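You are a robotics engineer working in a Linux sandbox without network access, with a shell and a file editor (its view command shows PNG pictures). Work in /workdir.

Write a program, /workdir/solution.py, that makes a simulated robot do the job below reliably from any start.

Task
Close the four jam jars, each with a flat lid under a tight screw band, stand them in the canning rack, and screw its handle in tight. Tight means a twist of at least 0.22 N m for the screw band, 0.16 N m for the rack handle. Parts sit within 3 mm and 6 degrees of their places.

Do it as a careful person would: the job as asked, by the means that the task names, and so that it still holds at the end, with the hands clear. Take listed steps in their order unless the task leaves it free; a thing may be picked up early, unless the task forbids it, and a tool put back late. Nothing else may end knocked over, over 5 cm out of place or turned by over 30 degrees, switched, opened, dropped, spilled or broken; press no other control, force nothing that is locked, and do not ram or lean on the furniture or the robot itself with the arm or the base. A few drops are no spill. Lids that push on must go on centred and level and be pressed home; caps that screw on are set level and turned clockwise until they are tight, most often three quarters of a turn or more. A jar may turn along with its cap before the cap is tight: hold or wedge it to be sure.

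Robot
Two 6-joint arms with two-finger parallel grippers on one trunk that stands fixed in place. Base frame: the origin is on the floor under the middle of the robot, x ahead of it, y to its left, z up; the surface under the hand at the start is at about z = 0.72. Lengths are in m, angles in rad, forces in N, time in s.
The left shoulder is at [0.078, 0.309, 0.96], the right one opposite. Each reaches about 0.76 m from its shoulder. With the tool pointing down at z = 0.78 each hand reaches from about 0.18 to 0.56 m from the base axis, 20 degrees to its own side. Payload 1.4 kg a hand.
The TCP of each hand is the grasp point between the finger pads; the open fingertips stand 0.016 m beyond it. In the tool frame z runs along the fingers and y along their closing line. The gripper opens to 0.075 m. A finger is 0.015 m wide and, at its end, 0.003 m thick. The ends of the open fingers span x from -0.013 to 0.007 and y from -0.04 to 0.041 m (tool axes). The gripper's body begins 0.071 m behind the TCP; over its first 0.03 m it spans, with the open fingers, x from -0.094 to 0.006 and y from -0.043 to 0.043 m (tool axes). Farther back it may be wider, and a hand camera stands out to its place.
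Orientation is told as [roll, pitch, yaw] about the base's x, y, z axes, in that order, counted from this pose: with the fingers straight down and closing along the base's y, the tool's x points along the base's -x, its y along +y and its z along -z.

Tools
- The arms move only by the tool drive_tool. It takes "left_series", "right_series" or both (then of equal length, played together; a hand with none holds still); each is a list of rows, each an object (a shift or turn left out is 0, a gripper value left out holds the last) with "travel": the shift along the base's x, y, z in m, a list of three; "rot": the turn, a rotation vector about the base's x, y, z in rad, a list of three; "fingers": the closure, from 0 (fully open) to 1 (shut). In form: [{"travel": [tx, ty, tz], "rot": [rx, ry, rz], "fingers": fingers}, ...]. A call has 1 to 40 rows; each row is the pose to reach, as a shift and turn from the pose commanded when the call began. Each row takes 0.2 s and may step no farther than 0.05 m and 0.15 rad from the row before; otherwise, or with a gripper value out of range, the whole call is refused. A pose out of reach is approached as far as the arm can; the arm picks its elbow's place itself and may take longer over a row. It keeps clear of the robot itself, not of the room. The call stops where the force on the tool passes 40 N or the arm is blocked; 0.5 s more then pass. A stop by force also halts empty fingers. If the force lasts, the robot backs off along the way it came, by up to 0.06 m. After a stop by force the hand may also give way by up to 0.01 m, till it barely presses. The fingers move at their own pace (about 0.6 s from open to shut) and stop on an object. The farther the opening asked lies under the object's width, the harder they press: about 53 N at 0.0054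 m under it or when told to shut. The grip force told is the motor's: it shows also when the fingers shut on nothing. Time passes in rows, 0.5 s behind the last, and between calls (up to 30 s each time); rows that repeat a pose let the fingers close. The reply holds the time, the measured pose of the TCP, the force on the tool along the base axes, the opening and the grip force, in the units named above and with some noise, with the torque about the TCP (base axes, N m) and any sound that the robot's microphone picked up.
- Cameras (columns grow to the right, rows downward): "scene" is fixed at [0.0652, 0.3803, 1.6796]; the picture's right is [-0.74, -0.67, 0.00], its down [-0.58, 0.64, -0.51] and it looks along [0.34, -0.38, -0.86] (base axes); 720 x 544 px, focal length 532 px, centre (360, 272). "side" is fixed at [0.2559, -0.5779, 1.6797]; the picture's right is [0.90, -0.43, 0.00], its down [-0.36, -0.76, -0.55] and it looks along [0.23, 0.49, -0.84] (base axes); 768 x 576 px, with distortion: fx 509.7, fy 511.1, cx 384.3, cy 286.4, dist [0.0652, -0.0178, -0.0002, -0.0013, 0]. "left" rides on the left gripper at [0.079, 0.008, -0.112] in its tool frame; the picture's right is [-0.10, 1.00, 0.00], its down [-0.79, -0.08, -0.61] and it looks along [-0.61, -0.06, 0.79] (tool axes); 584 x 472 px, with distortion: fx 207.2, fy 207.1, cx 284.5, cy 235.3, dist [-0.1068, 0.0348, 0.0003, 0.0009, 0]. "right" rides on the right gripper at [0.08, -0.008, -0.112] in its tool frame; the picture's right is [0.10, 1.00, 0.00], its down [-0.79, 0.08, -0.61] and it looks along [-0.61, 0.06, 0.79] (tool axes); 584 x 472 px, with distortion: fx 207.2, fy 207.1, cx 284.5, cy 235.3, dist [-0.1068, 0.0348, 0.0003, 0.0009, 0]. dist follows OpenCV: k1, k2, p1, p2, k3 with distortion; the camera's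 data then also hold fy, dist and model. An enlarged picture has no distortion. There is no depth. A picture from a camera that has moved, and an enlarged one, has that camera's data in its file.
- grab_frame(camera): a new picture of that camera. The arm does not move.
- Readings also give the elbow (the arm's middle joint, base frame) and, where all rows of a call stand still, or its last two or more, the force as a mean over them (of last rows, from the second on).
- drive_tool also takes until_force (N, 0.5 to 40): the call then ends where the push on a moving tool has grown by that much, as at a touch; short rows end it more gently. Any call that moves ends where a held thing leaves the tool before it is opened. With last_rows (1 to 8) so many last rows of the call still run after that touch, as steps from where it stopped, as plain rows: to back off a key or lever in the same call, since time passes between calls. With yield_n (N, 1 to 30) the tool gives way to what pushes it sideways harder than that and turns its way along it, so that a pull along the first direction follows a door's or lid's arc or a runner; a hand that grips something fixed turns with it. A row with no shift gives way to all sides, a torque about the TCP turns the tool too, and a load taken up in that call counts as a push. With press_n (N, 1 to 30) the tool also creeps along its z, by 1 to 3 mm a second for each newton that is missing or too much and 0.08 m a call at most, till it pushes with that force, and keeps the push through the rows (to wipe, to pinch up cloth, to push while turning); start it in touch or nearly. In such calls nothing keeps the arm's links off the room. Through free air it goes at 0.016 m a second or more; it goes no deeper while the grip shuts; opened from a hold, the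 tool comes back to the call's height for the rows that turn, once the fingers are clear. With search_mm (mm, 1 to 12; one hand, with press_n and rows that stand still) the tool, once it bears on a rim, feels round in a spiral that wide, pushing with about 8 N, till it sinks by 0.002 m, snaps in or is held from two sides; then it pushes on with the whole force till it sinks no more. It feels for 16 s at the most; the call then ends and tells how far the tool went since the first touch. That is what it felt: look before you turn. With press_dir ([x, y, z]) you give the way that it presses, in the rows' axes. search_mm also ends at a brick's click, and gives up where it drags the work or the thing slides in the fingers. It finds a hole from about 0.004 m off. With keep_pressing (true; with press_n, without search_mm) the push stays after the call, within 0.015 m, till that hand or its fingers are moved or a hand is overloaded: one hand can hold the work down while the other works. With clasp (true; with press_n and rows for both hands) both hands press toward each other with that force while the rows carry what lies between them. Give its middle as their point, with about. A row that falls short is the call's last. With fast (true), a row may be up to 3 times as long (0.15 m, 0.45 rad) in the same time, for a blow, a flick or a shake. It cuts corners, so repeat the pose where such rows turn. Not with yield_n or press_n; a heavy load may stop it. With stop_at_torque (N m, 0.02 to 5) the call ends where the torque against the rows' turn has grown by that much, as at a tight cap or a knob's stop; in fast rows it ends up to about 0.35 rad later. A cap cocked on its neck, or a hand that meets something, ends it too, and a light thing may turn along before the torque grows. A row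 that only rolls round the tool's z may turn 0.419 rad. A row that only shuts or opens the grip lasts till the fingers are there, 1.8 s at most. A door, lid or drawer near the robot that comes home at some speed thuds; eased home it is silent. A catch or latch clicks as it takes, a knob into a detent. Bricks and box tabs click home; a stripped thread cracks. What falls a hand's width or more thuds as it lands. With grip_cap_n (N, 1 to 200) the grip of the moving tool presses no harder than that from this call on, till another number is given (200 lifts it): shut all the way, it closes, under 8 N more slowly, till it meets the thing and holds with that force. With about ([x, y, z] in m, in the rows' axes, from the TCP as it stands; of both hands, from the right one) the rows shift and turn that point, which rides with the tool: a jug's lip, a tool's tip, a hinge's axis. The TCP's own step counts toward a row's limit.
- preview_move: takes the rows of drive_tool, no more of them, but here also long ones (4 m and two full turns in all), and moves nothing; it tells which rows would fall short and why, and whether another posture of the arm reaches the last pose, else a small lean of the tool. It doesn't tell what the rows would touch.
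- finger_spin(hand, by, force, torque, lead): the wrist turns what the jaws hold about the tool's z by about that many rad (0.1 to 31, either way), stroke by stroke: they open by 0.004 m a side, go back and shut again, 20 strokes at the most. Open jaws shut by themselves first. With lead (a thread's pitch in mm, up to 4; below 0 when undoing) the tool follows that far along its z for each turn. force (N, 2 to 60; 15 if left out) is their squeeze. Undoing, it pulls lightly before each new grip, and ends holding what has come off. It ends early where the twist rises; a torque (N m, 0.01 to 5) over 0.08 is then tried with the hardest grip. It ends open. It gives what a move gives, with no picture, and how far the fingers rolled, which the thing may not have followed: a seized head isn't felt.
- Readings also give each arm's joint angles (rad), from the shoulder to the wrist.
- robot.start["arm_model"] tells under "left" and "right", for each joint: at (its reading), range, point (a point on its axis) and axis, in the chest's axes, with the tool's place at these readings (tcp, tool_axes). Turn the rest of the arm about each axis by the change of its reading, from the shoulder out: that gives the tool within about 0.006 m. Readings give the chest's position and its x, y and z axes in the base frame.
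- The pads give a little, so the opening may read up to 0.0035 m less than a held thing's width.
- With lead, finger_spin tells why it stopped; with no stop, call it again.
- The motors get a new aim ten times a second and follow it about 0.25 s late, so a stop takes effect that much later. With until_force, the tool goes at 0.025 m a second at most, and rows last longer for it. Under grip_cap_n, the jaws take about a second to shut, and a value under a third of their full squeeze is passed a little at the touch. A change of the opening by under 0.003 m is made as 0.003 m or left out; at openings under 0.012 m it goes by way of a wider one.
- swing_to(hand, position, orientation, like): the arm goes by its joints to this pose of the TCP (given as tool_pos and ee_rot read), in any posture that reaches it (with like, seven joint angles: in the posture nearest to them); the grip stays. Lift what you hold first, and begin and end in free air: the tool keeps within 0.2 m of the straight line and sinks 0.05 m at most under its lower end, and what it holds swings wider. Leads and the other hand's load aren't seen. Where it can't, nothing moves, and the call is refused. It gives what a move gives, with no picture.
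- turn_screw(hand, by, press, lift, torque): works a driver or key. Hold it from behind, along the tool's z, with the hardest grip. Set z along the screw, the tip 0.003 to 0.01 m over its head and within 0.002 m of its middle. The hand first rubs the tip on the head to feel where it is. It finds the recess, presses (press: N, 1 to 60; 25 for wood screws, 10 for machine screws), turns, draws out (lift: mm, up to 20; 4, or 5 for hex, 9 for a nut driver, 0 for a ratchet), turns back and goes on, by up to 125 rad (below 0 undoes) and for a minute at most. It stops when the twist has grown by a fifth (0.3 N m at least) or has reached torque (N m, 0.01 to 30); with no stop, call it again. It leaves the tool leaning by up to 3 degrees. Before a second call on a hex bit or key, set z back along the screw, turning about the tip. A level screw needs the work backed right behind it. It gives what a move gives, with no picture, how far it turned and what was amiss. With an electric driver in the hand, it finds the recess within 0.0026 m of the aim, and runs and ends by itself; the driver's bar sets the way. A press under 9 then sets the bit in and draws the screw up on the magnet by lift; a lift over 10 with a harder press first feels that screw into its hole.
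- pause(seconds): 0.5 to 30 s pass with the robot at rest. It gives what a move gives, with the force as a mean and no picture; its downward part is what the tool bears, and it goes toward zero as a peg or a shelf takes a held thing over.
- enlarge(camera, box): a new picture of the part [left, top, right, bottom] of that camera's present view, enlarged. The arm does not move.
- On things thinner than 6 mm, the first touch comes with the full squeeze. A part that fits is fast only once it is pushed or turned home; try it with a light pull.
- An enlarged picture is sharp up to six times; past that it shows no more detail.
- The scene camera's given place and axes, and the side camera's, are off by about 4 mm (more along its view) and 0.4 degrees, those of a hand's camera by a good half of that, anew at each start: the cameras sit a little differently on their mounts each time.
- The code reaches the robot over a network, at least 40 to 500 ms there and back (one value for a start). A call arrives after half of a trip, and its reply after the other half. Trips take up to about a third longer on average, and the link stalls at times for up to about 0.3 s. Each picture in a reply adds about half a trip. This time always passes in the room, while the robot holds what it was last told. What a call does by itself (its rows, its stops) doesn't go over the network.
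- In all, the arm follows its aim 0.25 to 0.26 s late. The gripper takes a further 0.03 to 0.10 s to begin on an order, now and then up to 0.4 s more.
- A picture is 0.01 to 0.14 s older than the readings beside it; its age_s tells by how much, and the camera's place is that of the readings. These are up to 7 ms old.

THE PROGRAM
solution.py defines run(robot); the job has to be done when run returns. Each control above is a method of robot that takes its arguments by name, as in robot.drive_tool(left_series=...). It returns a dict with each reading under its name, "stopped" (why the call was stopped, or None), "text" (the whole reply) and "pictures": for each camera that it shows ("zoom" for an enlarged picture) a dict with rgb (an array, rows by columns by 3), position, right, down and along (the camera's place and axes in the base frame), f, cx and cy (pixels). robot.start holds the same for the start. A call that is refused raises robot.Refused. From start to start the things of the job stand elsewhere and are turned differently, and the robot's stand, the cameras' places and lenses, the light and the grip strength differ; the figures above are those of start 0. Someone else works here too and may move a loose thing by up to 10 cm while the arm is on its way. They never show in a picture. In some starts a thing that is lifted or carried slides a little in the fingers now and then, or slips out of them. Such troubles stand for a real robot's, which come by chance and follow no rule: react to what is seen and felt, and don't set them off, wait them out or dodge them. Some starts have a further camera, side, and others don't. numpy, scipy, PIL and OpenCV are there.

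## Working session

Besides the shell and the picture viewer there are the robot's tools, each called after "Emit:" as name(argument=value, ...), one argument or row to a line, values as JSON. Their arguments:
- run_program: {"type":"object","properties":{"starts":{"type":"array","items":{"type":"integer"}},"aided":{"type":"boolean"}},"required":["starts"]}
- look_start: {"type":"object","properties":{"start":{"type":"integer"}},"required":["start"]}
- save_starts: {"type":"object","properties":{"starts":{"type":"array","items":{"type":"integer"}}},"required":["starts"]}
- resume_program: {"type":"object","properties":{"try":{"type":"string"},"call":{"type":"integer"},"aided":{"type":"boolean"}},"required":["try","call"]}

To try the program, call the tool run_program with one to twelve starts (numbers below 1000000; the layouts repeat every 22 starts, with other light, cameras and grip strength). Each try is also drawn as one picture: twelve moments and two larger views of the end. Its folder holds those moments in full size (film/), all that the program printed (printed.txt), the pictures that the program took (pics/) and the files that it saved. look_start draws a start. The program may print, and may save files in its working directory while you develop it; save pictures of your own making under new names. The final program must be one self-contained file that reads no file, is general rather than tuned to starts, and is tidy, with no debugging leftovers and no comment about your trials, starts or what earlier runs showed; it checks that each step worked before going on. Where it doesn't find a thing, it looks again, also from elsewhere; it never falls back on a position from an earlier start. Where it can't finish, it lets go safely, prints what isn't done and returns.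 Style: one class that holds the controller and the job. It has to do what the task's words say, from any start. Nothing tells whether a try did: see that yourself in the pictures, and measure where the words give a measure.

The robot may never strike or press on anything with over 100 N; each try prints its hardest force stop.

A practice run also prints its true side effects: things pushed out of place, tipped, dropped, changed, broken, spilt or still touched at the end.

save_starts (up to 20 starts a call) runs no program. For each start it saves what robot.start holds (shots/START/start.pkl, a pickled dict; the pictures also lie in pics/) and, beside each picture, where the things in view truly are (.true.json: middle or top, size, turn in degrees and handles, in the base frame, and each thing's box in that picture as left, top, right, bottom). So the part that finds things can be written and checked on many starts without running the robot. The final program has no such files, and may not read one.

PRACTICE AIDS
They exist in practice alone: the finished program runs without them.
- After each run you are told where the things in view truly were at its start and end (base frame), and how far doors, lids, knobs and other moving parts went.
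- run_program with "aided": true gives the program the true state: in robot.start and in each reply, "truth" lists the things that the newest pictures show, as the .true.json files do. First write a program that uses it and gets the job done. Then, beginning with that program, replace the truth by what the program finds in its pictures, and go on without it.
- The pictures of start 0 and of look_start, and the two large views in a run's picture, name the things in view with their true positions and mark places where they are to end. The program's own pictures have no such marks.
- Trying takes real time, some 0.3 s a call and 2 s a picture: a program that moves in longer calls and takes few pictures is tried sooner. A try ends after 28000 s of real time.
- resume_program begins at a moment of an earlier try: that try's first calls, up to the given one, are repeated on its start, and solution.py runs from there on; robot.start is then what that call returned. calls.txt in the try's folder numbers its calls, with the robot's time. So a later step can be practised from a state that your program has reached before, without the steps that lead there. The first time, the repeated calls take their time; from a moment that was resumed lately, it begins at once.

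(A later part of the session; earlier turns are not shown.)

```bash
cd /workdir && cat src/e_z_find.py src/f_ctl.py src/g_cal.py src/h_plan.py
```

```text
# ---------------------------------------------------------------- finding things

AREA, MARGIN, CELL = np.array([[0.22, -0.62], [0.8, 0.38]]), 0.08, 0.003
# a way to rest: the least and most height of the middle, the least and most tilt, and how unlikely it is
Rest = namedtuple("Rest", "low high least most odd", defaults=(0, 0, 0))
# how a thing is looked for: its kind and stage, how far along its axis its blob lies, the steps in colour that
# make the blob, as (inner radius, outer radius, cue), and its ways to rest
Form = namedtuple("Form", "kind stage height steps rests")
RING = [(0.014, 0.024, cue(light=-1.5)), (0.024, 0.036, STEEL), (0.012, 0.036, STEEL)]
DISC = [(0.016, 0.032, 1.2 * BRASS), (0.008, 0.032, 1.2 * BRASS)]
CAP = [(0.014, 0.025, BRASS), (0.024, 0.036, STEEL)]
RED, BALL = [(0.016, 0.044, cue(red=1.0, light=-0.35))], [(0.007, 0.024, KNOB)]
STANDING = [Rest(0.753, 0.753), Rest(0.769, 0.769)]
FALLEN = [Rest(0.7475, 0.7475, 1.57, 1.57, 0.1), Rest(0.7635, 0.7635, 1.57, 1.57, 0.1),
          Rest(0.747, 0.77, 0.2, 1.9, 0.2), Rest(0.753, 0.757, np.pi, np.pi, 0.3)]
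FORMS = [Form("jar", BANDED, 0.037, CAP, [Rest(0.75, 0.756), Rest(0.766, 0.772)]),
         Form("jar", BANDED, 0.0, RED, FALLEN), Form("jar", LIDDED, 0.035, DISC, STANDING),
         Form("jar", BARE, 0.0, RED, STANDING + FALLEN),
         Form("band", BARE, 0.007, RING, [Rest(0.727, 0.727), Rest(0.743, 0.743), Rest(0.73, 0.75, 0.1, 0.7, 0.15),
                                          Rest(0.785, 0.797, 0, 0.5, 0.15)]),
         Form("lid", BARE, 0.0, DISC, [Rest(0.722, 0.722), Rest(0.738, 0.738), Rest(0.747, 0.747),
                                       Rest(0.725, 0.749, 0, 0.6, 0.3), Rest(0.785, 0.79, 0, 0.2, 0.15)]),
         Form("handle", BARE, 0.038, BALL, [Rest(0.73, 0.752, 1.35, 1.55, 0.1), Rest(0.73, 0.752, 1.2, 1.85, 0.15),
                                            Rest(0.762, 0.785, 0.1, 0.9, 0.2)])]


def leads(form, view):
    """Places where the view shows a blob of this form, with their strengths."""
    x, y = np.meshgrid(*(np.arange(a - MARGIN, b + MARGIN, CELL) for a, b in AREA.T), indexing="ij")
    places = np.stack([x, y, form.rests[0].high + 0.004 + form.height * (not form.rests[0].most) + 0 * x], -1)
    pixels = view.project(places)[0]
    across = view.pose[:3, :2].T if form.steps is RED or form.steps is BALL else np.eye(3)[:2]
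    slopes = np.stack([view.project(places + 0.01 * way)[0] - pixels for way in across], -1) / 0.01
    strength = np.zeros(x.shape, np.float32)
    for inner, outer, colour in form.steps:
        level = np.where(view.clear, view.features @ colour[:4], np.nan).astype(np.float32)
        for way in heading(AROUND[::3])[:, :2]:
            step = slopes[..., 0] * way[0] + slopes[..., 1] * way[1]
            inside, outside = (view.read(level, pixels + r * step)[..., 0] for r in (inner, outer))
            strength += np.nan_to_num(np.clip(inside - outside, -0.3, 1)) / (16 * len(form.steps))
    strength = cv2.GaussianBlur(strength, (0, 0), form.steps[0][0] / CELL / (2 if form.steps is RED else 20))
    peaks = (strength > 0.3) & (strength >= cv2.dilate(strength, np.ones((13, 13))))
    return list(zip(strength[peaks], places[peaks]))


def resting_poses(form, rest, place, eye, spread):
    """Poses in one way of resting in which the blob of a form would be seen near a place."""
    random, (low, high, least, most, _) = np.random.default_rng(0), rest
    count = (700 if 0 < most < np.pi else 150) * (2 if spread > 0.015 else 1)
    turns = rot(random.uniform(least, most, (count, 1)) * heading(random.uniform(0, 2 * np.pi, count)))
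    blob, sight = turns[:, :, 2] * form.height, (place - eye) / (place - eye)[2]
    places = place + sight * (random.uniform(low, high, count) + blob[:, 2] - place[2])[:, None] - blob
    return places + random.uniform(-spread, spread, places.shape) * [1, 1, 0], turns


def best_views(views, place, count=3):
    """The views that show a place largest, each from another standpoint."""
    chosen, round_it = [], place + 0.02 * SIDES
    for view in sorted(views, key=lambda view: dist(view.eye, place) / view.f / unit(view.eye - place)[2]):
        if view.shows(view.project(round_it)[0]).sum() > 2 and all(dist(view.eye, v.eye) > 0.02 for v in chosen):
            chosen.append(view)
    return chosen[:count]


def unrest(thing, known):
    """How far a thing would hang in the air, lack something to lean on, or stick in the table or in what is known."""
    corners = carry(thing.pose, thing.corners())
    gaps = np.sort([np.min(corners[:, 2]) - TABLE_Z, *(other.distance(corners).min() for other in known)])
    flattest, most = {"jar": (0.1, 0.003), "handle": (0.4, 0.015)}.get(thing.kind, (1, 0))
    lacking = min(gaps[1] - 0.004, most) if flattest < abs(thing.axis[2]) < 0.99 else 0
    return max(gaps[0] - (0.012 if thing.kind == "lid" else 0.004), -0.004 - gaps[0], lacking, 0)


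def explain(form, views, known, place, eye, spread):
    """The thing of this form that best explains a blob, as (plainness, thing)."""
    options = []
    for rest in form.rests:
        places, turns = resting_poses(form, rest, place, eye, spread)
        thing = Thing(form.kind, frame(places[0], turns[0]), form.stage)
        lean, tilted = min(rest.most - rest.least, 0.05) + 1e-4, 0 < rest.most < np.pi
        slack = [0.007, 0.007, 0.0005 + (rest.high - rest.low) / 10, lean, lean, 0.1 if tilted else 1e-4]
        thing.pose, plainness = thing.match(places, turns, views, slack, 0.004, 4 if tilted else 1)
        if tilted:
            thing.pose, plainness = thing.either_way(thing.pose, plainness, views, slack)
        outside = dist(thing.place[:2], np.clip(thing.place[:2], *AREA))
        options.append((plainness - rest.odd - 60 * unrest(thing, known) - 12 * outside, thing))
        if form.steps is RED and len(options) == 2 and max(options, key=first)[0] > 1.75:
            break
    return max(options, key=first)


def find(form, views, known, most):
    """What looks like this form at its most telling blobs, as (plainness, thing)."""
    found, tried = [], []
    spread = 0.018 if form.steps is RED else 0.5 * form.steps[0][0] + 0.003
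    blobs = [(strength, place, view.eye) for view in views for strength, place in leads(form, view)]
    for _, place, eye in sorted(blobs, key=first, reverse=True):
        showing, sight = best_views(views, place), unit(place - eye)
        if len(found) == most or not showing or any(dist(np.cross(sight, at - place)) < near for at, near in tried):
            continue
        best = explain(form, showing, known, place, eye, spread)
        blob = carry(best[1].pose, form.height * UP)
        if best[0] > 0.6 and (best[0] < 1.5 or not best[1].upright):
            again = explain(form, best_views(views, blob) or showing, known, blob, eye, 0.002 if best[0] > 1.2 else spread)
            best = max(best, again, key=first)
        tried += [(place, 0.024), (carry(best[1].pose, form.height * UP), 0.024)] if best[0] > 1.2 else [(place, 0.015)]
        found.append(best)
    return found


def find_board(known, views):
    """A board's pose: the known one, unless another in its neighbourhood fits the views clearly better."""
    slack, guess = [0.03, 0.03, 1e-4, 1e-4, 1e-4, 0.2], frame(known[:3, 3], np.eye(3))
    top = board_outline(SIDES[:0], cue(grey=1.8, light=0.8))
    rough, _ = search(top, *scatter(guess, [0.11, 0.11, 0, 0, 0, 0.7], 3000), views, slack, 0.012, 6)
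    options = []
    for view in best_views(views, rough[:3, 3]):
        outline = board_outline(SIDES[SIDES @ carry(inverse(rough), view.eye) > 0.2], cue(0, 0, 0.6, 0.3, 1.2))
        options += [search(outline, *scatter(rough, [0.02, 0.02, 0, 0, 0, 0.02], 600), [view], slack, 0.002),
                    (known, judge(outline, known, [view]) + 0.15)]
    return max(options, key=itemgetter(1), default=[known])[0]


# ---------------------------------------------------------------- the controller and the job

class Trouble(Exception):
    """A step did not work."""


class OutOfReach(Trouble):
    """No hand can get at any of some things as matters stand."""

    def __init__(self, things):
        super().__init__(f"no {things[0].kind} is within reach")
        self.things = things


class Canner:
    """Drives the robot and does the job."""

    def __init__(self, robot):
        self.robot = robot
        self.arms = [Arm("left", 1), Arm("right", -1)]
        self.cameras = robot.start["pictures"]
        self.scene = camera_pose(self.cameras["scene"])
        self.rack = Thing("rack", np.eye(4))
        self.things, self.lost, self.ghosts = [self.rack], [], []
        self.random, self.troubles, self.leeway = np.random.default_rng(0), 0, LEEWAY
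        for arm in self.arms:
            arm.read(robot.start)
            arm.command = arm.joints
            arm.eye = inverse(arm.forward(arm.joints)) @ camera_pose(self.cameras[arm.name])

    # ---- moving

    def call(self, control, **arguments):
        reply = getattr(self.robot, control)(**arguments)
        for arm in self.arms:
            arm.read(reply)
        return reply

    def move(self, arm, path, pace=1.0, gap=None, push=0.0, twist=0.0):
        """Takes the arm through these joint angles while it pushes down and twists."""
        path = np.array([arm.joints, *path])
        path = np.vstack([np.linspace(a, b, 9)[1:] for a, b in zip(path, path[1:])])
        before, leads, bends = arm.joints, arm.leads(path), arm.bends(path, push - arm.load, twist)
        creeping = CREEPING * (arm.straining | (np.ptp(path, axis=0) > 1e-6))
        aims = self.steps(arm, np.vstack([arm.command, path + leads + bends]), pace)
        aims = np.vstack([aims, aims[-1], aims[-1] - creeping * leads[-1]])
        stopped = None
        while len(aims) > 1 and not stopped:
            poses = arm.forward(aims[:41])
            turns = rotvec(poses[1:, :3, :3] @ poses[0, :3, :3].T)
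            count = int(np.cumprod(np.linalg.norm(turns, axis=1) < 2.8).sum())
            rows = [{"travel": (pose - poses[0])[:3, 3].tolist(), "rot": turn.tolist()}
                    for pose, turn in zip(poses[1:count + 1], turns)]
            if gap is not None:
                rows[0]["fingers"] = closure(gap)
            reply = self.call("drive_tool", **{arm.name + "_series": rows})
            stopped = reply["stopped"] or ("out of reach" in reply["text"] and "the hand fell short of its pose")
            aims = aims[count:]
        if stopped:
            arm.command, arm.bend, arm.straining, arm.unsure = arm.joints, np.zeros(6), False, np.full(6, 0.2)
            raise Trouble(stopped)
        arm.command, arm.bend, arm.straining = aims[-1], bends[-1], bool(push or twist)
        if not arm.straining:
            lead = (1 - CREEPING) * np.sign(leads[-1]) * JOINT_DRAG + arm.bend
            arm.trim(np.abs(arm.joints - before) > 3 * JOINT_DRAG, lead)

    @staticmethod
    def steps(arm, path, pace):
        """Joint angles along a path, evenly spread so that each step is one row."""
        poses = arm.forward(path)
        shift = np.linalg.norm(np.diff(poses[:, :3, 3], axis=0), axis=1) / 0.04
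        turn = np.linalg.norm(rotvec(poses[1:, :3, :3] @ poses[:-1, :3, :3].transpose(0, 2, 1)), axis=1) / 0.12
        swing = np.abs(np.diff(path, axis=0)).max(1) / 0.15
        gone = np.r_[0, np.cumsum(np.max([shift, turn, swing], 0) / pace + 1e-9)]
        easing = np.array([left for left in (0.6, 0.3, 0.1, 0.0) if left < 0.7 * gone[-1]])
        marks = np.r_[np.linspace(0, gone[-1] - easing[0], int(np.ceil(gone[-1])) + 1), gone[-1] - easing[1:]]
        return np.column_stack([np.interp(marks, gone, joint) for joint in path.T])

    @staticmethod
    def line(arm, start, end):
        """Joint angles that take the hand straight from one pose to another."""
        turn = rotvec(end[:3, :3] @ start[:3, :3].T)
        count = 1 + int(max(dist(start[:3, 3], end[:3, 3]) / 0.01, dist(turn) / 0.1))
        share = np.linspace(0, 1, count + 1)[1:, None]
        return arm.joints_for(frame(start[:3, 3] + share * (end - start)[:3, 3], rot(share * turn) @ start[:3, :3]))

    def glide(self, arm, pose, pace=0.4):
        self.move(arm, self.line(arm, arm.pose, pose), pace)

    def settle(self, arm, pose, point, within):
        """Brings a point of the hand to where it would be at the pose, within about so much along x, y and z.

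        It works with the arm's first joints, which move most finely; tells how far the point is still off.
        """
        goal = carry(pose, point)
        for slack in np.linspace(1, 2, 12):
            miss = (goal - carry(arm.pose, point)) / within
            if dist(miss) < slack:
                break
            places = arm.pose_at(arm.joints + 1e-4 * np.eye(7, 6)) @ np.r_[point, 1]
            slopes = (places[:3, :3] - places[6, :3]) / 1e-4 / within
            for used in ([0], [2], [0, 2], [0, 1, 2]):
                step = np.zeros(6)
                step[used] = np.linalg.solve(slopes[used] @ slopes[used].T + 2e3 * np.eye(len(used)),
                                             slopes[used] @ miss)
                if dist(miss - step[:3] @ slopes) < 0.6 * slack:
                    break
            step += np.sign(step) * (np.sign(step) * arm.play + JOINT_PLAY)
            self.move(arm, [arm.joints + step], 0.1 if arm.steadiness(arm.joints) > 0.8 else 1.0)
        return dist(goal, carry(arm.pose, point))

    def fingers(self, arm, gap, force=200):
        self.call("drive_tool", **{arm.name + "_series": [{"fingers": closure(gap)}] * 3}, grip_cap_n=force)

    # ---- looking

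    def look(self, source, place, size, bare=False):
        """An enlarged picture, so high round a place, from an arm's camera or with None from the scene's."""
        name, pose, told = "scene", self.scene, camera_pose(self.cameras["scene"])
        if source:
            name, pose = source.name, source.pose @ source.mount() @ source.eye
            told = source.forward(source.joints) @ source.eye
        lens, local = self.cameras[name], carry(inverse(pose), place)
        if local[2] < 0.4 * dist(local):
            raise Trouble(f"the {name} camera faces away")
        flat = local[:2] / local[2]
        k1, k2 = lens.get("dist", (0, 0))[:2]
        pixel = [lens["cx"], lens["cy"]] + lens["f"] * flat * (1 + k1 * flat @ flat + k2 * (flat @ flat) ** 2)
        full = np.array(lens["rgb"].shape[1::-1], float)
        half = full / full[1] * np.clip(lens["f"] * size / 2 / dist(local), 30, full[1] / 2)
        pixel = np.clip(pixel, half, full - half)
        picture = self.robot.enlarge(camera=name, box=[*pixel - half, *pixel + half])["pictures"]["zoom"]
        hulls = [hull for arm in self.arms for hull in arm.hulls()[:3 if arm is source else None] if not bare]
        return View(picture, pose @ inverse(told) @ camera_pose(picture)).without(hulls)

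    # ---- calibrating

    def park(self, arm):
        """Takes the hand up and out to its own side."""
        bearing = 1.2 * arm.side
        rest = frame(arm.shoulder + 0.27 * heading(bearing) - 0.01 * UP, hand_turn(bearing, 0.0))
        if dist(arm.pose[:3, 3], rest[:3, 3]) > 0.03:
            self.travel(arm, rest)

    def find_rack(self, least):
        """Finds the rack with the scene's camera; gives its pose as that tells it."""
        middle = frame([0.52, -0.05, RACK_Z], np.eye(3))
        view = self.look(None, middle[:3, 3], 0.7)
        level = np.array([0.02, 0.02, 1e-4, 1e-4, 1e-4, 1e-4])
        pose, _ = search(PLATE, *scatter(middle, [0.22, 0.28, 0, 0, 0, 0], 4000), [view], level, 0.012, 6)
        view = self.look(None, pose[:3, 3], 0.25)
        pose, _ = search(PLATE, *scatter(pose, [0.01, 0.01, 0, 0, 0, 0], 200), [view], level)
        poses = scatter(pose, [0.002, 0.002, 0, 0, 0, np.pi / 4], 3000)
        pose, score = search(HOLES, *poses, [view], [0.01, 0.01, 0.005, 0.006, 0.006, 0.05], 0.002)
        if score < least:
            raise Trouble("the rack isn't seen")
        self.rack.pose = frame(np.r_[pose[:2, 3], RACK_Z], align(pose[:3, 2], UP) @ pose[:3, :3])
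        return pose

    def prepare(self):
        """Sets the scene's camera and then the arms right by the rack."""
        seen = self.find_rack(0.45)
        self.scene = self.rack.pose @ inverse(seen) @ self.scene
        for arm in self.arms:
            arm.ready = arm.ready or self.calibrate(arm)
            if not arm.ready:
                raise Trouble(f"the {arm.name} hand's camera doesn't find the rack")
        beside = [(0.535, self.rack.place[1] + 0.285 * side, BOARD_Z - BOARD_HALF[2]) for side in (1, -1)]
        self.things += [Thing("board", frame(place, np.eye(3))) for place in beside]

    def outlooks(self, arm, place):
        """Many poses high over the work from which the hand's camera sees a place."""
        low, high = [-0.15, 0.24, 0.89, -0.1, -1.6, -0.9], [0.85, 0.6, 0.98, 0.75, 1.6, 0.9]
        aside, reach, height, tilt, spin, skew = self.random.uniform(low, high, (20000, 6)).T
        bearing = arm.bearing(place) + arm.side * aside
        places = arm.shoulder * [1, 1, 0] + reach[:, None] * heading(bearing) + height[:, None] * UP
        poses = frame(places, hand_turn(bearing + skew, tilt, spin - skew))
        joints, cameras = arm.joints_for(poses), poses @ arm.eye
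        x, y, depth = np.einsum("ni,nij->jn", place - cameras[:, :3, 3], cameras[:, :3, :3])
        away = np.sqrt(x ** 2 + y ** 2 + depth ** 2)
        return poses[(arm.room(joints) > 0.2) & (arm.body_room(joints) > 0.02) & (0.3 < places[:, 0])
                     & (places[:, 0] < 0.56) & (away < 0.38) & (arm.side * places[:, 1] > -0.08)
                     & (np.abs(x) < 0.85 * depth) & (-0.8 * depth < y)
                     & (y < np.where(np.abs(x) < 0.6 * depth, -0.2, 0.2) * depth)
                     & (cameras[:, 2, 3] - place[2] > 0.6 * away)]

    def stations(self, arm, place, count):
        """Outlooks on a place that are unlike each other."""
        poses = self.outlooks(arm, place)
        if not len(poses):
            return []
        joints = arm.joints_for(poses) * [3, 2, 2, 1.5, 1.5, 1]
        chosen = [int(np.argmin(np.linalg.norm(joints - joints.mean(0), axis=1)))]
        while len(chosen) < count:
            chosen.append(int(np.argmax(np.linalg.norm(joints[:, None] - joints[chosen], axis=-1).min(1))))
        return poses[chosen]

    def calibrate(self, arm):
        """Learns where the hand truly is, from the rack and the fingertips as its camera sees them."""
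        arm.sightings, fingertips = [], []
        for station in self.stations(arm, self.rack.place, 12):
            self.travel(arm, station)
            here = arm.pose @ arm.mount()
            if len(fingertips) < 3:
                view = self.look(arm, arm.pose[:3, 3], 0.1, bare=True)
                view.pose = inverse(here) @ view.pose
                fingertips.append(view)
            doubt = (0.035, 0.12, 0.12) if len(arm.sightings) < 3 else (0.015, 0.04, 0.04)
            pose, score = fit_rack([self.look(arm, self.rack.place, 0.25)], self.rack.pose, *doubt)
            if score > 0.55:
                arm.sightings.append((arm.joints + arm.play, inverse(here) @ pose, self.rack.pose))
                misses = arm.calibrate()
                if misses.max() > 4:
                    del arm.sightings[int(np.argmax(misses))]
            if len(arm.sightings) >= 8:
                break
        slack = np.array([0.007, 0.004, 0.007, 0.001, 0.001, 0.001])
        tips, _ = search(finger_outline(arm.gap), *scatter(np.eye(4), slack, 300), fingertips, slack, 0.002)
        arm.usual[12:15], arm.doubt[12:15] = -tips[:3, 3], 0.0007
        self.park(arm)
        return len(arm.sightings) >= 6 and arm.calibrate().max() < 4

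    # ---- travelling

    def other(self, arm):
        return self.arms[arm is self.arms[0]]

    def obstacles(self, *left_out):
        """What a hand has to keep clear of."""
        left_out += tuple(arm.held for arm in self.arms)
        return [thing for thing in self.things if thing not in left_out]

    def bulk(self, arm, gap=None):
        """Balls that fill the hand and outline what it holds."""
        balls = hand_balls(max(arm.gap, gap or 0))
        if not arm.held:
            return balls
        corners = carry(arm.grip, arm.held.corners())
        return np.vstack([balls, np.c_[corners, np.full(len(corners), 0.001)]])

    def travel(self, arm, goal, gap=None):
        """Takes the hand and what it holds to a pose, over everything that lies between."""
        start, balls, things = arm.pose, self.bulk(arm, gap), [*self.obstacles(), self.other(arm)]
        closest = min(arm.body_room(arm.joints), 0) - 0.005
        for detour in (0.0, 0.06, 0.12):
            for level in np.arange(min(start[2, 3], goal[2, 3]), 1.05, 0.012):
                up, down = (self.climb(arm, pose, level) for pose in (start, goal))
                if up is None or down is None:
                    break
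                halfway = arm.joints_for(shifted(arm.pose_at((up[-1] + down[-1]) / 2), [detour, 0, 0]))
                across = np.vstack([np.linspace(up[-1], halfway, 25), np.linspace(halfway, down[-1], 25)])
                if (clearance(arm.pose_at(across), balls, things).min() > 0.014
                        and arm.body_room(across).min() > closest and arm.room(halfway) > 0):
                    return self.move(arm, [*up, halfway, *down[::-1]], 0.6 if arm.held else 1.0, gap=gap)
        raise Trouble("there is no free way")

    def climb(self, arm, pose, level):
        """Joint angles from a pose up to a level, if there is a way; the hand draws in where it has to."""
        rise = max(level - pose[2, 3], 0)
        for inward in (0.0, 0.3, 0.8):
            top = shifted(pose, rise * (UP - inward * heading(arm.bearing(pose[:3, 3]))))
            path = np.vstack([arm.joints_for(pose), self.line(arm, pose, top)])
            if arm.room(path[-1]) > 0.02 or not rise:
                return path
        return None

    def rise(self, arm, height):
        path = self.climb(arm, arm.pose, arm.place[2] + height)
        if path is not None:
            self.move(arm, path, 0.4)
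```

```bash
cd /workdir && cat src/h_see.py src/i_pick.py
```

```text
    # ---- keeping track of the things

    def parts(self, kind):
        return [thing for thing in self.things if thing.kind == kind]

    def pose_of(self, thing):
        return next((arm.pose @ arm.grip for arm in self.arms if arm.held is thing), thing.pose)

    def unhidden(self, view, subject=None):
        """A view without the known things that may stand before a subject; with none, without them all."""
        depth = np.inf if subject in (None, self.rack) else dist(view.eye, self.pose_of(subject)[:3, 3])
        before = [thing for thing in self.things if thing is not subject and thing.kind in LOOSE
                  and dist(view.eye, self.pose_of(thing)[:3, 3]) < depth]
        return view.without(carry(self.pose_of(thing), hull) for thing in before for hull in thing.hulls())

    def look_at(self, thing, source):
        size = {"rack": 0.25, "handle": 0.16}.get(thing.kind, 0.12)
        return self.unhidden(self.look(source, self.pose_of(thing)[:3, 3], size), thing)

    def lose(self, thing, doubt=False):
        """Forgets where a thing is; with doubt, it may never have been there."""
        if thing in self.things and thing is not self.rack:
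            self.things.remove(thing)
            self.lost.append(thing)
            self.ghosts += [thing] * doubt

    def stand(self, thing):
        """Sets an upright jar's pose down on the table, the rack or a board; its band stays as high as it is."""
        if thing.kind == "jar" and thing.upright:
            ground = BOARD_Z if thing.place[2] > 0.762 else TABLE_Z
            level = 0.033 + (RACK_Z if dist(thing.place[:2], self.rack.place[:2]) < 0.09 else ground)
            if thing.stage == BANDED:
                thing.cap = np.clip(thing.cap + thing.place[2] - level, BAND_SEAT, BAND_START)
            thing.pose = frame(np.r_[thing.place[:2], level], np.eye(3))

    def sight(self, thing, arm):
        """Finds a thing's exact pose with the hand's camera."""
        for again in (False, True):
            if again:
                self.rise(arm, 0.025)
            if thing.locate([self.look_at(thing, arm)]):
                return
        self.lose(thing, doubt=True)
        raise Trouble(f"the {thing.kind} isn't where it should be")

    def check_grip(self, arm):
        """Sees how the thing lies in the fingers."""
        if abs(arm.gap - arm.pinch.width) > 0.004:
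            raise Trouble(f"the {arm.held.kind} has slipped")
        view = self.look_at(arm.held, arm)
        view.pose = inverse(arm.pose) @ view.pose
        slack = np.array([0.004, 0.001, 0.004, 0.005, 0.02, 0.005])
        grip, plainness = arm.held.follow(arm.grip, [view], slack, [3, 1, 3, 1, 20, 1], 30)
        if plainness > 1:
            arm.grip = frame(grip[:3, 3], align(arm.grip[:3, 2], grip[:3, 2]) @ arm.grip[:3, :3])

    def gauge(self, arm):
        """Measures from several sides how the thing in the hand stands to the rack under it."""
        helper, thing, views = self.other(arm), arm.held, []
        foot = carry(arm.pose @ arm.grip, thing.foot)
        poses = self.outlooks(helper, (foot + self.rack.place) / 2)
        poses = poses[clearance(poses, hand_balls(OPEN), [arm]) > 0.03]
        sights = (poses @ helper.eye)[:, :3, 3] - foot
        free = arm.distance(foot + np.linspace(0.1, 1, 19)[:, None, None] * sights).min(0, initial=0.02) > 0.015
        poses, sights = poses[free][:400], unit(sights[free][:400])
        spread = np.abs(np.cross(sights[:, None], sights)[..., 2])
        pair = poses[list(np.unravel_index(np.argmax(spread), spread.shape))] if len(poses) else []
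        for source, station in [(None, None), (arm, None), *((helper, pose) for pose in pair)]:
            if station is not None:
                self.travel(helper, station)
            with suppress(Trouble):
                rack = copy(self.rack)
                if rack.locate([self.look_at(self.rack, source)]):
                    views.append(self.look_at(thing, source))
                    views[-1].pose = self.rack.pose @ inverse(rack.pose) @ views[-1].pose
        self.park(helper)
        if len(views) < 2:
            raise Trouble("the rack isn't where it was")
        slack = np.array([0.005, 0.005, 0.005, 0.08, 0.08, 1e-4])
        pose, plainness = thing.follow(arm.pose @ arm.grip, views, slack, [2, 2, 2, 3, 3, 1], 0)
        if plainness < 1:
            raise Trouble(f"the {thing.kind} isn't seen in the hand")
        grip = inverse(arm.pose) @ pose
        arm.grip = frame(grip[:3, 3], align(arm.grip[:3, 2], grip[:3, 2]) @ arm.grip[:3, :3])

    def missing(self, kind):
        """How many things of a kind are neither known nor on a jar."""
        used = sum(jar.stage >= {"lid": LIDDED, "band": BANDED}.get(kind, np.inf) for jar in self.parts("jar"))
        return (1 if kind == "handle" else 4) - used - len(self.parts(kind))

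    def confirm(self, thing, views):
        """Tells whether a thing may still be about where it was; one that has shifted is followed."""
        views, probe = [self.unhidden(view, thing) for view in views], copy(thing)
        showing = views[1:2] if thing is self.rack else best_views(views, thing.place)
        covered = thing.kind == "jar" and any(dist(part.place, thing.place + BAND_START * UP) < 0.02
                                              for part in self.parts("lid") + self.parts("band"))
        if covered or not showing:
            return True
        if not probe.locate(showing):
            return False
        if dist(probe.place, thing.place) > 0.012 or thing is self.rack:
            thing.pose = probe.pose
        return True

    def finds(self, kind, views):
        """What looks like a missing thing of a kind, as (merit, thing).

        A find counts for less where such a thing was wrongly taken to be, or as a jar that has shed a screwed band.
        """
        lost = [thing for thing in self.lost if thing.kind == kind]
        highest = max([BARE] + [thing.stage + 1 for thing in lost])
        closed = kind == "jar" and sum(thing.screwed > 0 for thing in lost) >= self.missing(kind)
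        found = [item for form in FORMS if form.kind == kind and form.stage <= highest
                 for item in find(form, [self.unhidden(view) for view in views], self.obstacles(),
                                  self.missing(kind) + 3)]
        if kind == "handle":
            handle = Thing(kind, shifted(self.rack.pose, HANDLE_START * UP))
            showing = best_views([self.unhidden(view, handle) for view in views], handle.place)
            found.append((1.3 * handle.locate(showing) if showing else 0, handle))
        return [(plainness - closed * (thing.stage < BANDED)
                 - 0.25 * sum(ghost.kind == kind and dist(thing.place, ghost.place) < 0.02 for ghost in self.ghosts),
                 thing) for plainness, thing in found if plainness > 1]

    def seek(self, kind, views, least):
        """Adds to what is known the missing things of a kind that the views show so plainly."""
        for merit, thing in sorted(self.finds(kind, views), key=lambda item: -item[0] - 0.3 * item[1].stage):
            apart = all(dist(thing.place, other.place) > 0.04 for other in self.parts(kind))
            if merit > least and apart and self.missing(kind) > 0:
                self.adopt(thing)

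    def adopt(self, thing):
        """Takes a find for real; it is the nearest lost thing of its kind, and as far screwed as that was."""
        lost = [old for old in self.lost if old.kind == thing.kind]
        self.things.append(thing)
        self.stand(thing)
        if thing.kind == "lid" and not lost and thing.upright and 0.744 < thing.place[2] < 0.75:
            self.things.append(Thing("pedestal", thing.pose))
        if lost:
            was = min(lost, key=lambda old: dist(old.place, thing.place) + 0.1 * abs(old.stage - thing.stage))
            self.lost.remove(was)
            if was.stage == thing.stage == BANDED or (thing.kind == "handle" and self.mounted(thing)):
                thing.screwed, thing.tight = was.screwed, was.tight
                thing.cap = was.cap if was.tight else thing.cap

    def glance(self, arm, place):
        """Wide pictures of a place from two standpoints of the hand's camera."""
        views = []
        for station in self.stations(arm, place, 3)[::2]:
            self.travel(arm, station)
            views.append(self.look(arm, place, 0.42))
        self.park(arm)
        return views

    def survey(self):
        """Checks that everything is where it is thought to be, and looks for what is not."""
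        views = [self.look(None, np.array([0.5, y, BOARD_Z]), 0.5) for y in (-0.42, -0.1, 0.22)]
        if not self.confirm(self.rack, views):
            self.find_rack(0.2)
        for kind in LOOSE[::-1]:
            for thing in self.parts(kind):
                if thing in self.obstacles() and not self.confirm(thing, views):
                    self.lose(thing)
        for attempt, least in enumerate((1.3, 1.15, -np.inf)):
            if not any(self.missing(kind) > 0 for kind in LOOSE):
                return
            places = [thing.place for thing in self.lost[-2:] if not attempt]
            for place in places or [board.place - [0.12 * attempt, 0, 0] for board in self.parts("board")]:
                free = [arm for arm in self.arms if not arm.held] or self.arms
                views += self.glance(min(free, key=lambda arm: dist(arm.shoulder, place)), place)
            for board in self.parts("board"):
                board.pose = find_board(board.pose, views)
            for kind in LOOSE:
                if self.missing(kind) > 0 and (kind == "jar" or attempt == 2 or not self.missing("jar")):
                    self.seek(kind, views, least)

    # ---- planning

    def ease(self, arm, poses, gap, things):
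        """How easily the hand takes each pose and leaves it again: 1 is freely, 0 hardly, -0.1 not at all."""
        flat = poses.reshape(-1, 4, 4)
        ease, balls = np.full(len(flat), 1.1), hand_balls(gap)
        for rise in (0.0, 0.05, 0.02):
            able = np.flatnonzero(ease > -0.1)
            stops = frame(flat[able, :3, 3] + way_out(flat[able]) * rise, flat[able, :3, :3])
            joints = arm.joints_for(stops)
            room = arm.room(joints)
            ease[able] = np.min([ease[able], (room - 0.06) / 0.4, 1 + 0.1 * room], 0)
            keep = ease[able] > -0.1
            if not keep.any():
                break
            free = clearance(stops[keep], balls, things) + self.leeway
            ease[able[keep]] = np.min([ease[able[keep]], free / 0.01, arm.body_room(joints[keep]) / 0.015], 0)
        return np.minimum(ease, ease * arm.steadiness(arm.joints_for(flat))).reshape(poses.shape[:-2])

    def comfort(self, arm, thing, pose, *left_out):
        """How well each grip suits a thing at a pose: the easier and the more upright the better."""
        local = grips(thing.pinch)
        hands = pose @ local
        ease = self.ease(arm, hands, thing.pinch.gap, self.obstacles(thing, *left_out))
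        lean, roll = np.arccos(-hands[..., 2, 2].clip(-1, 1)), np.abs(hands[..., 2, 1])
        return np.where(ease > 0, ease - 0.6 * lean - roll - 0.5 * endwise(local), -np.inf)

    def free_spots(self, thing):
        """Places on the table before the robot, and how far each is from everything else."""
        x, y = np.meshgrid(np.arange(0.29, 0.39, 0.02), np.arange(-0.46, 0.29, 0.02))
        places = np.stack([x, y, TABLE_Z + 0.01 + 0 * x], -1).reshape(-1, 3)
        free = np.min([other.distance(places) + 0.03 * (other.kind in ("board", "rack"))
                       for other in self.things if other is not thing], 0)
        return places * [1, 1, 0], free

    def rests(self, thing):
        """Poses in which a thing can be put down on the way, to be taken anew."""
        places, free = self.free_spots(thing)
        merit = np.minimum(free, 0.12) - 0.3 * np.abs(places[:, 0] - 0.33)
        spots = [places[np.argmax(merit - 0.4 * np.abs(places[:, 1] - y))] for y in (-0.3, -0.15, 0.0, 0.15, 0.3)]
        others = [other for other in self.obstacles(thing) if other.kind in LOOSE]
        pedestals = [pedestal.pose for pedestal in self.parts("pedestal") if thing.kind == "lid"
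                     and all(other.distance(pedestal.place) > 0.028 for other in others)]
        return pedestals + [frame(spot + (TABLE_Z + height) * UP, rot(tilt * heading(bearing)))
                            for spot in spots for height, tilt in RESTING[thing.kind]
                            for bearing in (AROUND[::6] if tilt else AROUND[:1])]

    def placings(self, arm, goal, *left_out):
        """The hand's poses that have what it holds at a goal, spun about its own axis, and how easy each is."""
        hands = spun(goal, AROUND) @ inverse(arm.grip)
        return hands, self.ease(arm, hands, arm.pinch.gap, self.obstacles(*left_out))

    def route(self, thing, goal, *left_out, stops=0):
        """How best to take a thing to a goal with so many stops: (merit, arm, pose of the hand, first stop)."""
        best, vias = (-np.inf, None, None, None), self.rests(thing) if stops else []
        ahead = {arm: self.comfort(arm, thing, goal, *left_out).max(1) for arm in self.arms}
        ends = [(goal, ahead, np.inf)]
        resting = [{arm: self.comfort(arm, thing, via).max(1) for arm in self.arms} for via in vias]
        for _ in range(stops):
            ends = [(via, here, max(min(np.minimum(here[arm], there[arm]).max(), onward)
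                                    for _, there, onward in ends for arm in self.arms))
                    for via, here in zip(vias, resting)]
        for arm in self.arms:
            taking = self.comfort(arm, thing, thing.pose)
            for end, there, onward in ends:
                legs = np.array(np.broadcast_arrays(taking, there[arm][:, None], min(onward, 1.1)))
                merit = legs.min(0) + 0.2 * legs.sum(0) + self.random.normal(0, 0.03 * self.troubles, taking.shape)
                if merit.max() > best[0]:
                    hand = thing.pose @ grips(thing.pinch)[np.unravel_index(np.argmax(merit), merit.shape)]
                    best = (merit.max(), arm, hand, end)
        return best

    # ---- picking and placing

    def fetch(self, things, goal, *left_out):
        """Picks up the handiest of some things for a goal and gives the arm; None if it was only relayed."""
        for arm in self.arms:
            if arm.held in things:
                return arm if self.placings(arm, goal, *left_out)[1].max() > -0.1 else self.stow(arm)
        for stops in range(3):
            plans = [(*self.route(thing, goal, *left_out, stops=stops), thing) for thing in things]
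            merit, arm, hand, end, thing = max(plans, key=lambda plan: plan[0])
            if merit > -np.inf:
                self.take(arm, thing, hand)
                return self.put(arm, end) if stops else arm
        raise OutOfReach(things)

    def take(self, arm, thing, hand):
        """Looks at a thing from close by and picks it up."""
        self.park(self.other(arm))
        self.stow(arm)
        turn = (inverse(thing.pose) @ hand)[:3, :3]
        for _ in range(3):
            self.travel(arm, shifted(hand, 0.04 * way_out(hand)), thing.pinch.gap)
            expected = thing.pose
            self.sight(thing, arm)
            hand = thing.pose @ grips(thing.pinch, turn)
            if dist(thing.place, expected[:3, 3]) < 0.008 and between(thing.axis, expected[:3, 2]) < 0.15:
                return self.grasp(arm, thing, hand)
            if self.ease(arm, hand, thing.pinch.gap, self.obstacles(thing)) <= -0.1:
                break
        raise Trouble(f"the {thing.kind} isn't where it was")

    def grasp(self, arm, thing, hand):
        pinch = thing.pinch
        if endwise(inverse(thing.pose) @ hand):
            pinch = pinch._replace(width=pinch.length)
        self.glide(arm, hand, 0.25)
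        if self.settle(arm, hand, (0, 0, pinch.depth), (0.0015, 0.0015, 0.0015)) > 0.006:
            self.lose(thing)
            raise Trouble(f"the hand doesn't get to the {thing.kind}")
        if thing.kind == "lid" and pinch.depth > 0.0125:
            self.glide(arm, shifted(arm.pose, -0.003 * UP), 0.1)
        self.fingers(arm, 0, pinch.force)
        if abs(arm.gap - pinch.width) > 0.004:
            self.lose(thing, doubt=True)
            raise Trouble(f"the fingers missed the {thing.kind}")
        arm.held, arm.pinch, arm.grip = thing, pinch, centred(inverse(arm.pose) @ thing.pose)

    def bring(self, arm, goal, rise, target=None):
        """Takes what is in the hand high over a goal, and sees how it lies and where the goal's target is."""
        hands, ease = self.placings(arm, goal, target)
        if ease.max() <= -0.1:
            raise Trouble(f"no room to put the {arm.held.kind}")
        merit = ease + (ease > 0) - np.abs(hands[:, 2, 1]) - 0.6 * hands[:, 2, 2]
        best = np.argmax(np.where(ease > -0.1, merit, -np.inf))
        goal = spun(goal, AROUND[best])
        aside = -0.02 * hands[best, :3, 0] * [1, 1, 0] * (target is not None and target.kind == "jar")
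        self.travel(arm, shifted(hands[best], aside + (rise + 0.025) * UP))
        self.check_grip(arm)
        if not target:
            return goal
        before = target.pose
        self.sight(target, arm)
        if dist(target.place, before[:3, 3]) > 0.012:
            raise Trouble(f"the {target.kind} isn't where it was")
        return target.pose @ inverse(before) @ goal

    def guide(self, arm, stops, pace):
        """Takes what the hand holds through these poses."""
        hands = [arm.pose, *(stop @ inverse(arm.grip) for stop in stops)]
        self.move(arm, np.vstack([self.line(arm, a, b) for a, b in zip(hands, hands[1:])]), pace)

    def hover(self, arm, pose):
        """Comes down to a pose with what the hand holds, and gets its lower end exactly there."""
        self.guide(arm, [shifted(pose, 0.012 * UP), pose], 0.2)
        self.centre(arm, pose)

    def centre(self, arm, pose):
        self.settle(arm, pose @ inverse(arm.grip), carry(arm.grip, arm.held.foot), (0.0005, 0.0005, 0.0015))

    def put(self, arm, goal, short=0.0):
        """Sets what the hand holds down, or lets go of it so far over its place."""
        over = self.bring(arm, shifted(goal, short * UP), 0.004)
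        self.guide(arm, [shifted(over, 0.016 * UP), shifted(over, 0.004 * UP)], 0.2)
        if arm.held.kind == "lid":
            self.centre(arm, shifted(over, 0.002 * UP))
        self.guide(arm, [shifted(over, -0.001 * UP)], 0.1)
        thing = self.release(arm)
        thing.pose = frame(np.r_[thing.place[:2], goal[2, 3]], over[:3, :3])
        self.sight(thing, arm)

    def stow(self, arm):
        """Frees the hand of what it holds, in whichever way that can be put down."""
        if arm.held:
            plans = [(rest[2, 2] - 400 * short + 9 * min(self.placings(arm, shifted(rest, short * UP))[1].max(), 0.3),
                      rest, short) for rest in self.rests(arm.held) for short in (0.0, 0.007)]
            self.put(arm, *max(plans, key=first)[1:])

    def set_down(self, arm):
        """Lowers what the hand still holds as far as there is room, and lets go of it."""
        if arm.held:
            path = arm.feasible(self.line(arm, arm.pose, shifted(arm.pose, -0.3 * UP)))
            free = np.cumprod(clearance(arm.pose_at(path), self.bulk(arm), self.obstacles()) > 0) > 0
            self.move(arm, [arm.joints, *path[free]], 0.3)
            self.release(arm)

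    def insert(self, arm, goal, rise, sink, pecks=7):
        """Lowers what the hand holds so far from over a goal; where it lands on a rim, it tries a little aside."""
        self.hover(arm, shifted(goal, rise * UP))
        for aside in PECKS[:pecks]:
            over = shifted(goal, aside + rise * UP)
            if aside.any():
                self.guide(arm, [over], 0.1)
                self.centre(arm, over)
            self.guide(arm, [shifted(over, -(sink + 0.005) * UP)], 0.1)
            if (arm.pose @ arm.grip)[2, 3] < over[2, 3] - sink:
                return shifted(goal, aside)
            self.guide(arm, [over], 0.1)
        raise Trouble(f"the {arm.held.kind} doesn't go in")

    def relax(self, arm):
        if arm.straining:
            self.move(arm, [arm.joints], 0.5)

    def release(self, arm, gap=None):
        """Opens the fingers and takes the hand up and away; gives what it held."""
        self.relax(arm)
        thing, arm.held = arm.held, None
        thing.pose = arm.pose @ arm.grip
        self.stand(thing)
        self.fingers(arm, gap or arm.pinch.gap)
        self.move(arm, arm.feasible(self.line(arm, arm.pose, shifted(arm.pose, 0.035 * way_out(arm.pose)))), 0.4)
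        return thing

    # ---- screwing

    def strokes(self, arm, thing):
        """The best pose to take an upright thing in for a clockwise stroke, and how long that stroke is."""
        hands = thing.pose @ grips(thing.pinch._replace(tilt=0.8))
        ease = self.ease(arm, hands, thing.pinch.gap, self.obstacles(thing))
        ahead = np.minimum.accumulate([np.roll(ease, k, 1) for k in range(26)])
        steps = np.sum(ahead > 0, 0) - 1
        merit = steps + 0.1 * ahead.clip(0).sum(0) - 15 * np.arccos(-hands[..., 2, 2].clip(-1, 1))
        best = np.unravel_index(np.argmax(np.where(steps > 0, merit, -np.inf)), merit.shape)
        return hands[best], max(steps[best], 0) * STEP

    def regrip(self, arm, thing):
        """Takes an upright thing, turned back as far as the arm allows; gives the stroke that is free."""
        if arm.held:
            self.release(arm)
        hand, stroke = self.strokes(arm, thing)
        if not stroke:
            raise Trouble(f"no room to turn the {thing.kind}")
        self.take(arm, thing, hand)
        return stroke

    def turn(self, arm, seat, by, push, step=np.pi):
        """Turns what the hand holds clockwise about an upright axis, in steps; tells if the hand is held back.

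        The wrist is a spring: where it lags behind its aim by LAG, it twists with a quarter of a newton metre.
        """
        self.move(arm, [arm.joints], 0.5, push=push)
        start = arm.pose @ arm.grip
        start = frame(np.r_[seat[:2], start[2, 3]], align(start[:3, 2], UP) @ start[:3, :3])
        path = arm.feasible(arm.joints_for(spun(start, np.linspace(0, -by, 2 + int(by / 0.1))) @ inverse(arm.grip)))
        for piece in np.array_split(path, max(1, round(len(path) * 0.1 / step))):
            self.move(arm, piece, 0.8, push=push)
            if self.lag(arm, piece[-1]) > LAG:
                return True
        return False

    @staticmethod
    def lag(arm, joints):
        return rotvec(arm.pose[:3, :3] @ arm.pose_at(joints)[:3, :3].T)[2]

    def meeting(self, arm):
        """Poses for the hand that holds a jar by its band and for the other one to hold its glass."""
        helper, count = self.other(arm), 40000
        low, high = [0.3, -0.2, 0.81, -0.4, -0.4, 0, 0, 1.4], [0.42, 0.2, 0.95, 0.4, 0.4, 6.3, 6.3, 1.75]
        *place, pitch, roll, spin, around, tilt = np.random.default_rng(0).uniform(low, high, (count, 8)).T
        jars = frame(np.transpose(place), euler("XYZ", pitch, roll, spin))
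        turns = hand_turn(around, np.where(np.arange(count) % 2, tilt, -tilt))
        sides = jars @ frame(-0.008 * UP - turns @ [-0.001, 0, 0.003], turns)
        stops = [(helper, sides), (arm, jars @ inverse(arm.grip)), (arm, spun(jars, -0.5) @ inverse(arm.grip)),
                 (helper, sides @ frame(-0.06 * UP, np.eye(3)))]
        able, ease = np.arange(count), np.ones(count)
        for hand, poses in stops:
            ease[able] = np.minimum(ease[able], (hand.room(hand.joints_for(poses[able])) - 0.1) / 0.25)
            able = able[ease[able] > 0]
        for hand, poses in stops:
            free = clearance(poses[able], self.bulk(hand), self.obstacles())
            free = np.minimum(free, hand.body_room(hand.joints_for(poses[able])))
            ease[able] = np.minimum(ease[able], (free - 0.01) / 0.015)
        for _, poses in stops[1:3]:
            free = clearance(arm.pose @ inverse(poses[able]) @ sides[able], hand_balls(OPEN), [arm], floor=-1.0)
            ease[able] = np.minimum(ease[able], (free - 0.008) / 0.012)
        merit = np.where(ease > 0, ease - 6 * jars[:, 2, 3] - 0.8 * np.hypot(pitch, roll), -np.inf)
        best = int(np.argmax(merit))
        if ease[best] <= 0:
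            raise Trouble("no room for both hands")
        return stops[1][1][best], sides[best]

    def strain(self, arm, twist):
        """Twists what the hand holds until it turns no more; gives the twist that the wrist then bears."""
        for _ in range(14):
            before = arm.pose
            self.move(arm, [arm.joints], 0.3, twist=twist)
            axis = (arm.pose @ arm.grip)[:3, 2]
            if abs(rotvec(arm.pose[:3, :3] @ before[:3, :3].T) @ axis) < 0.005 or arm.room(arm.joints) < 0.15:
                break
        return float(arm.torque @ axis)
```

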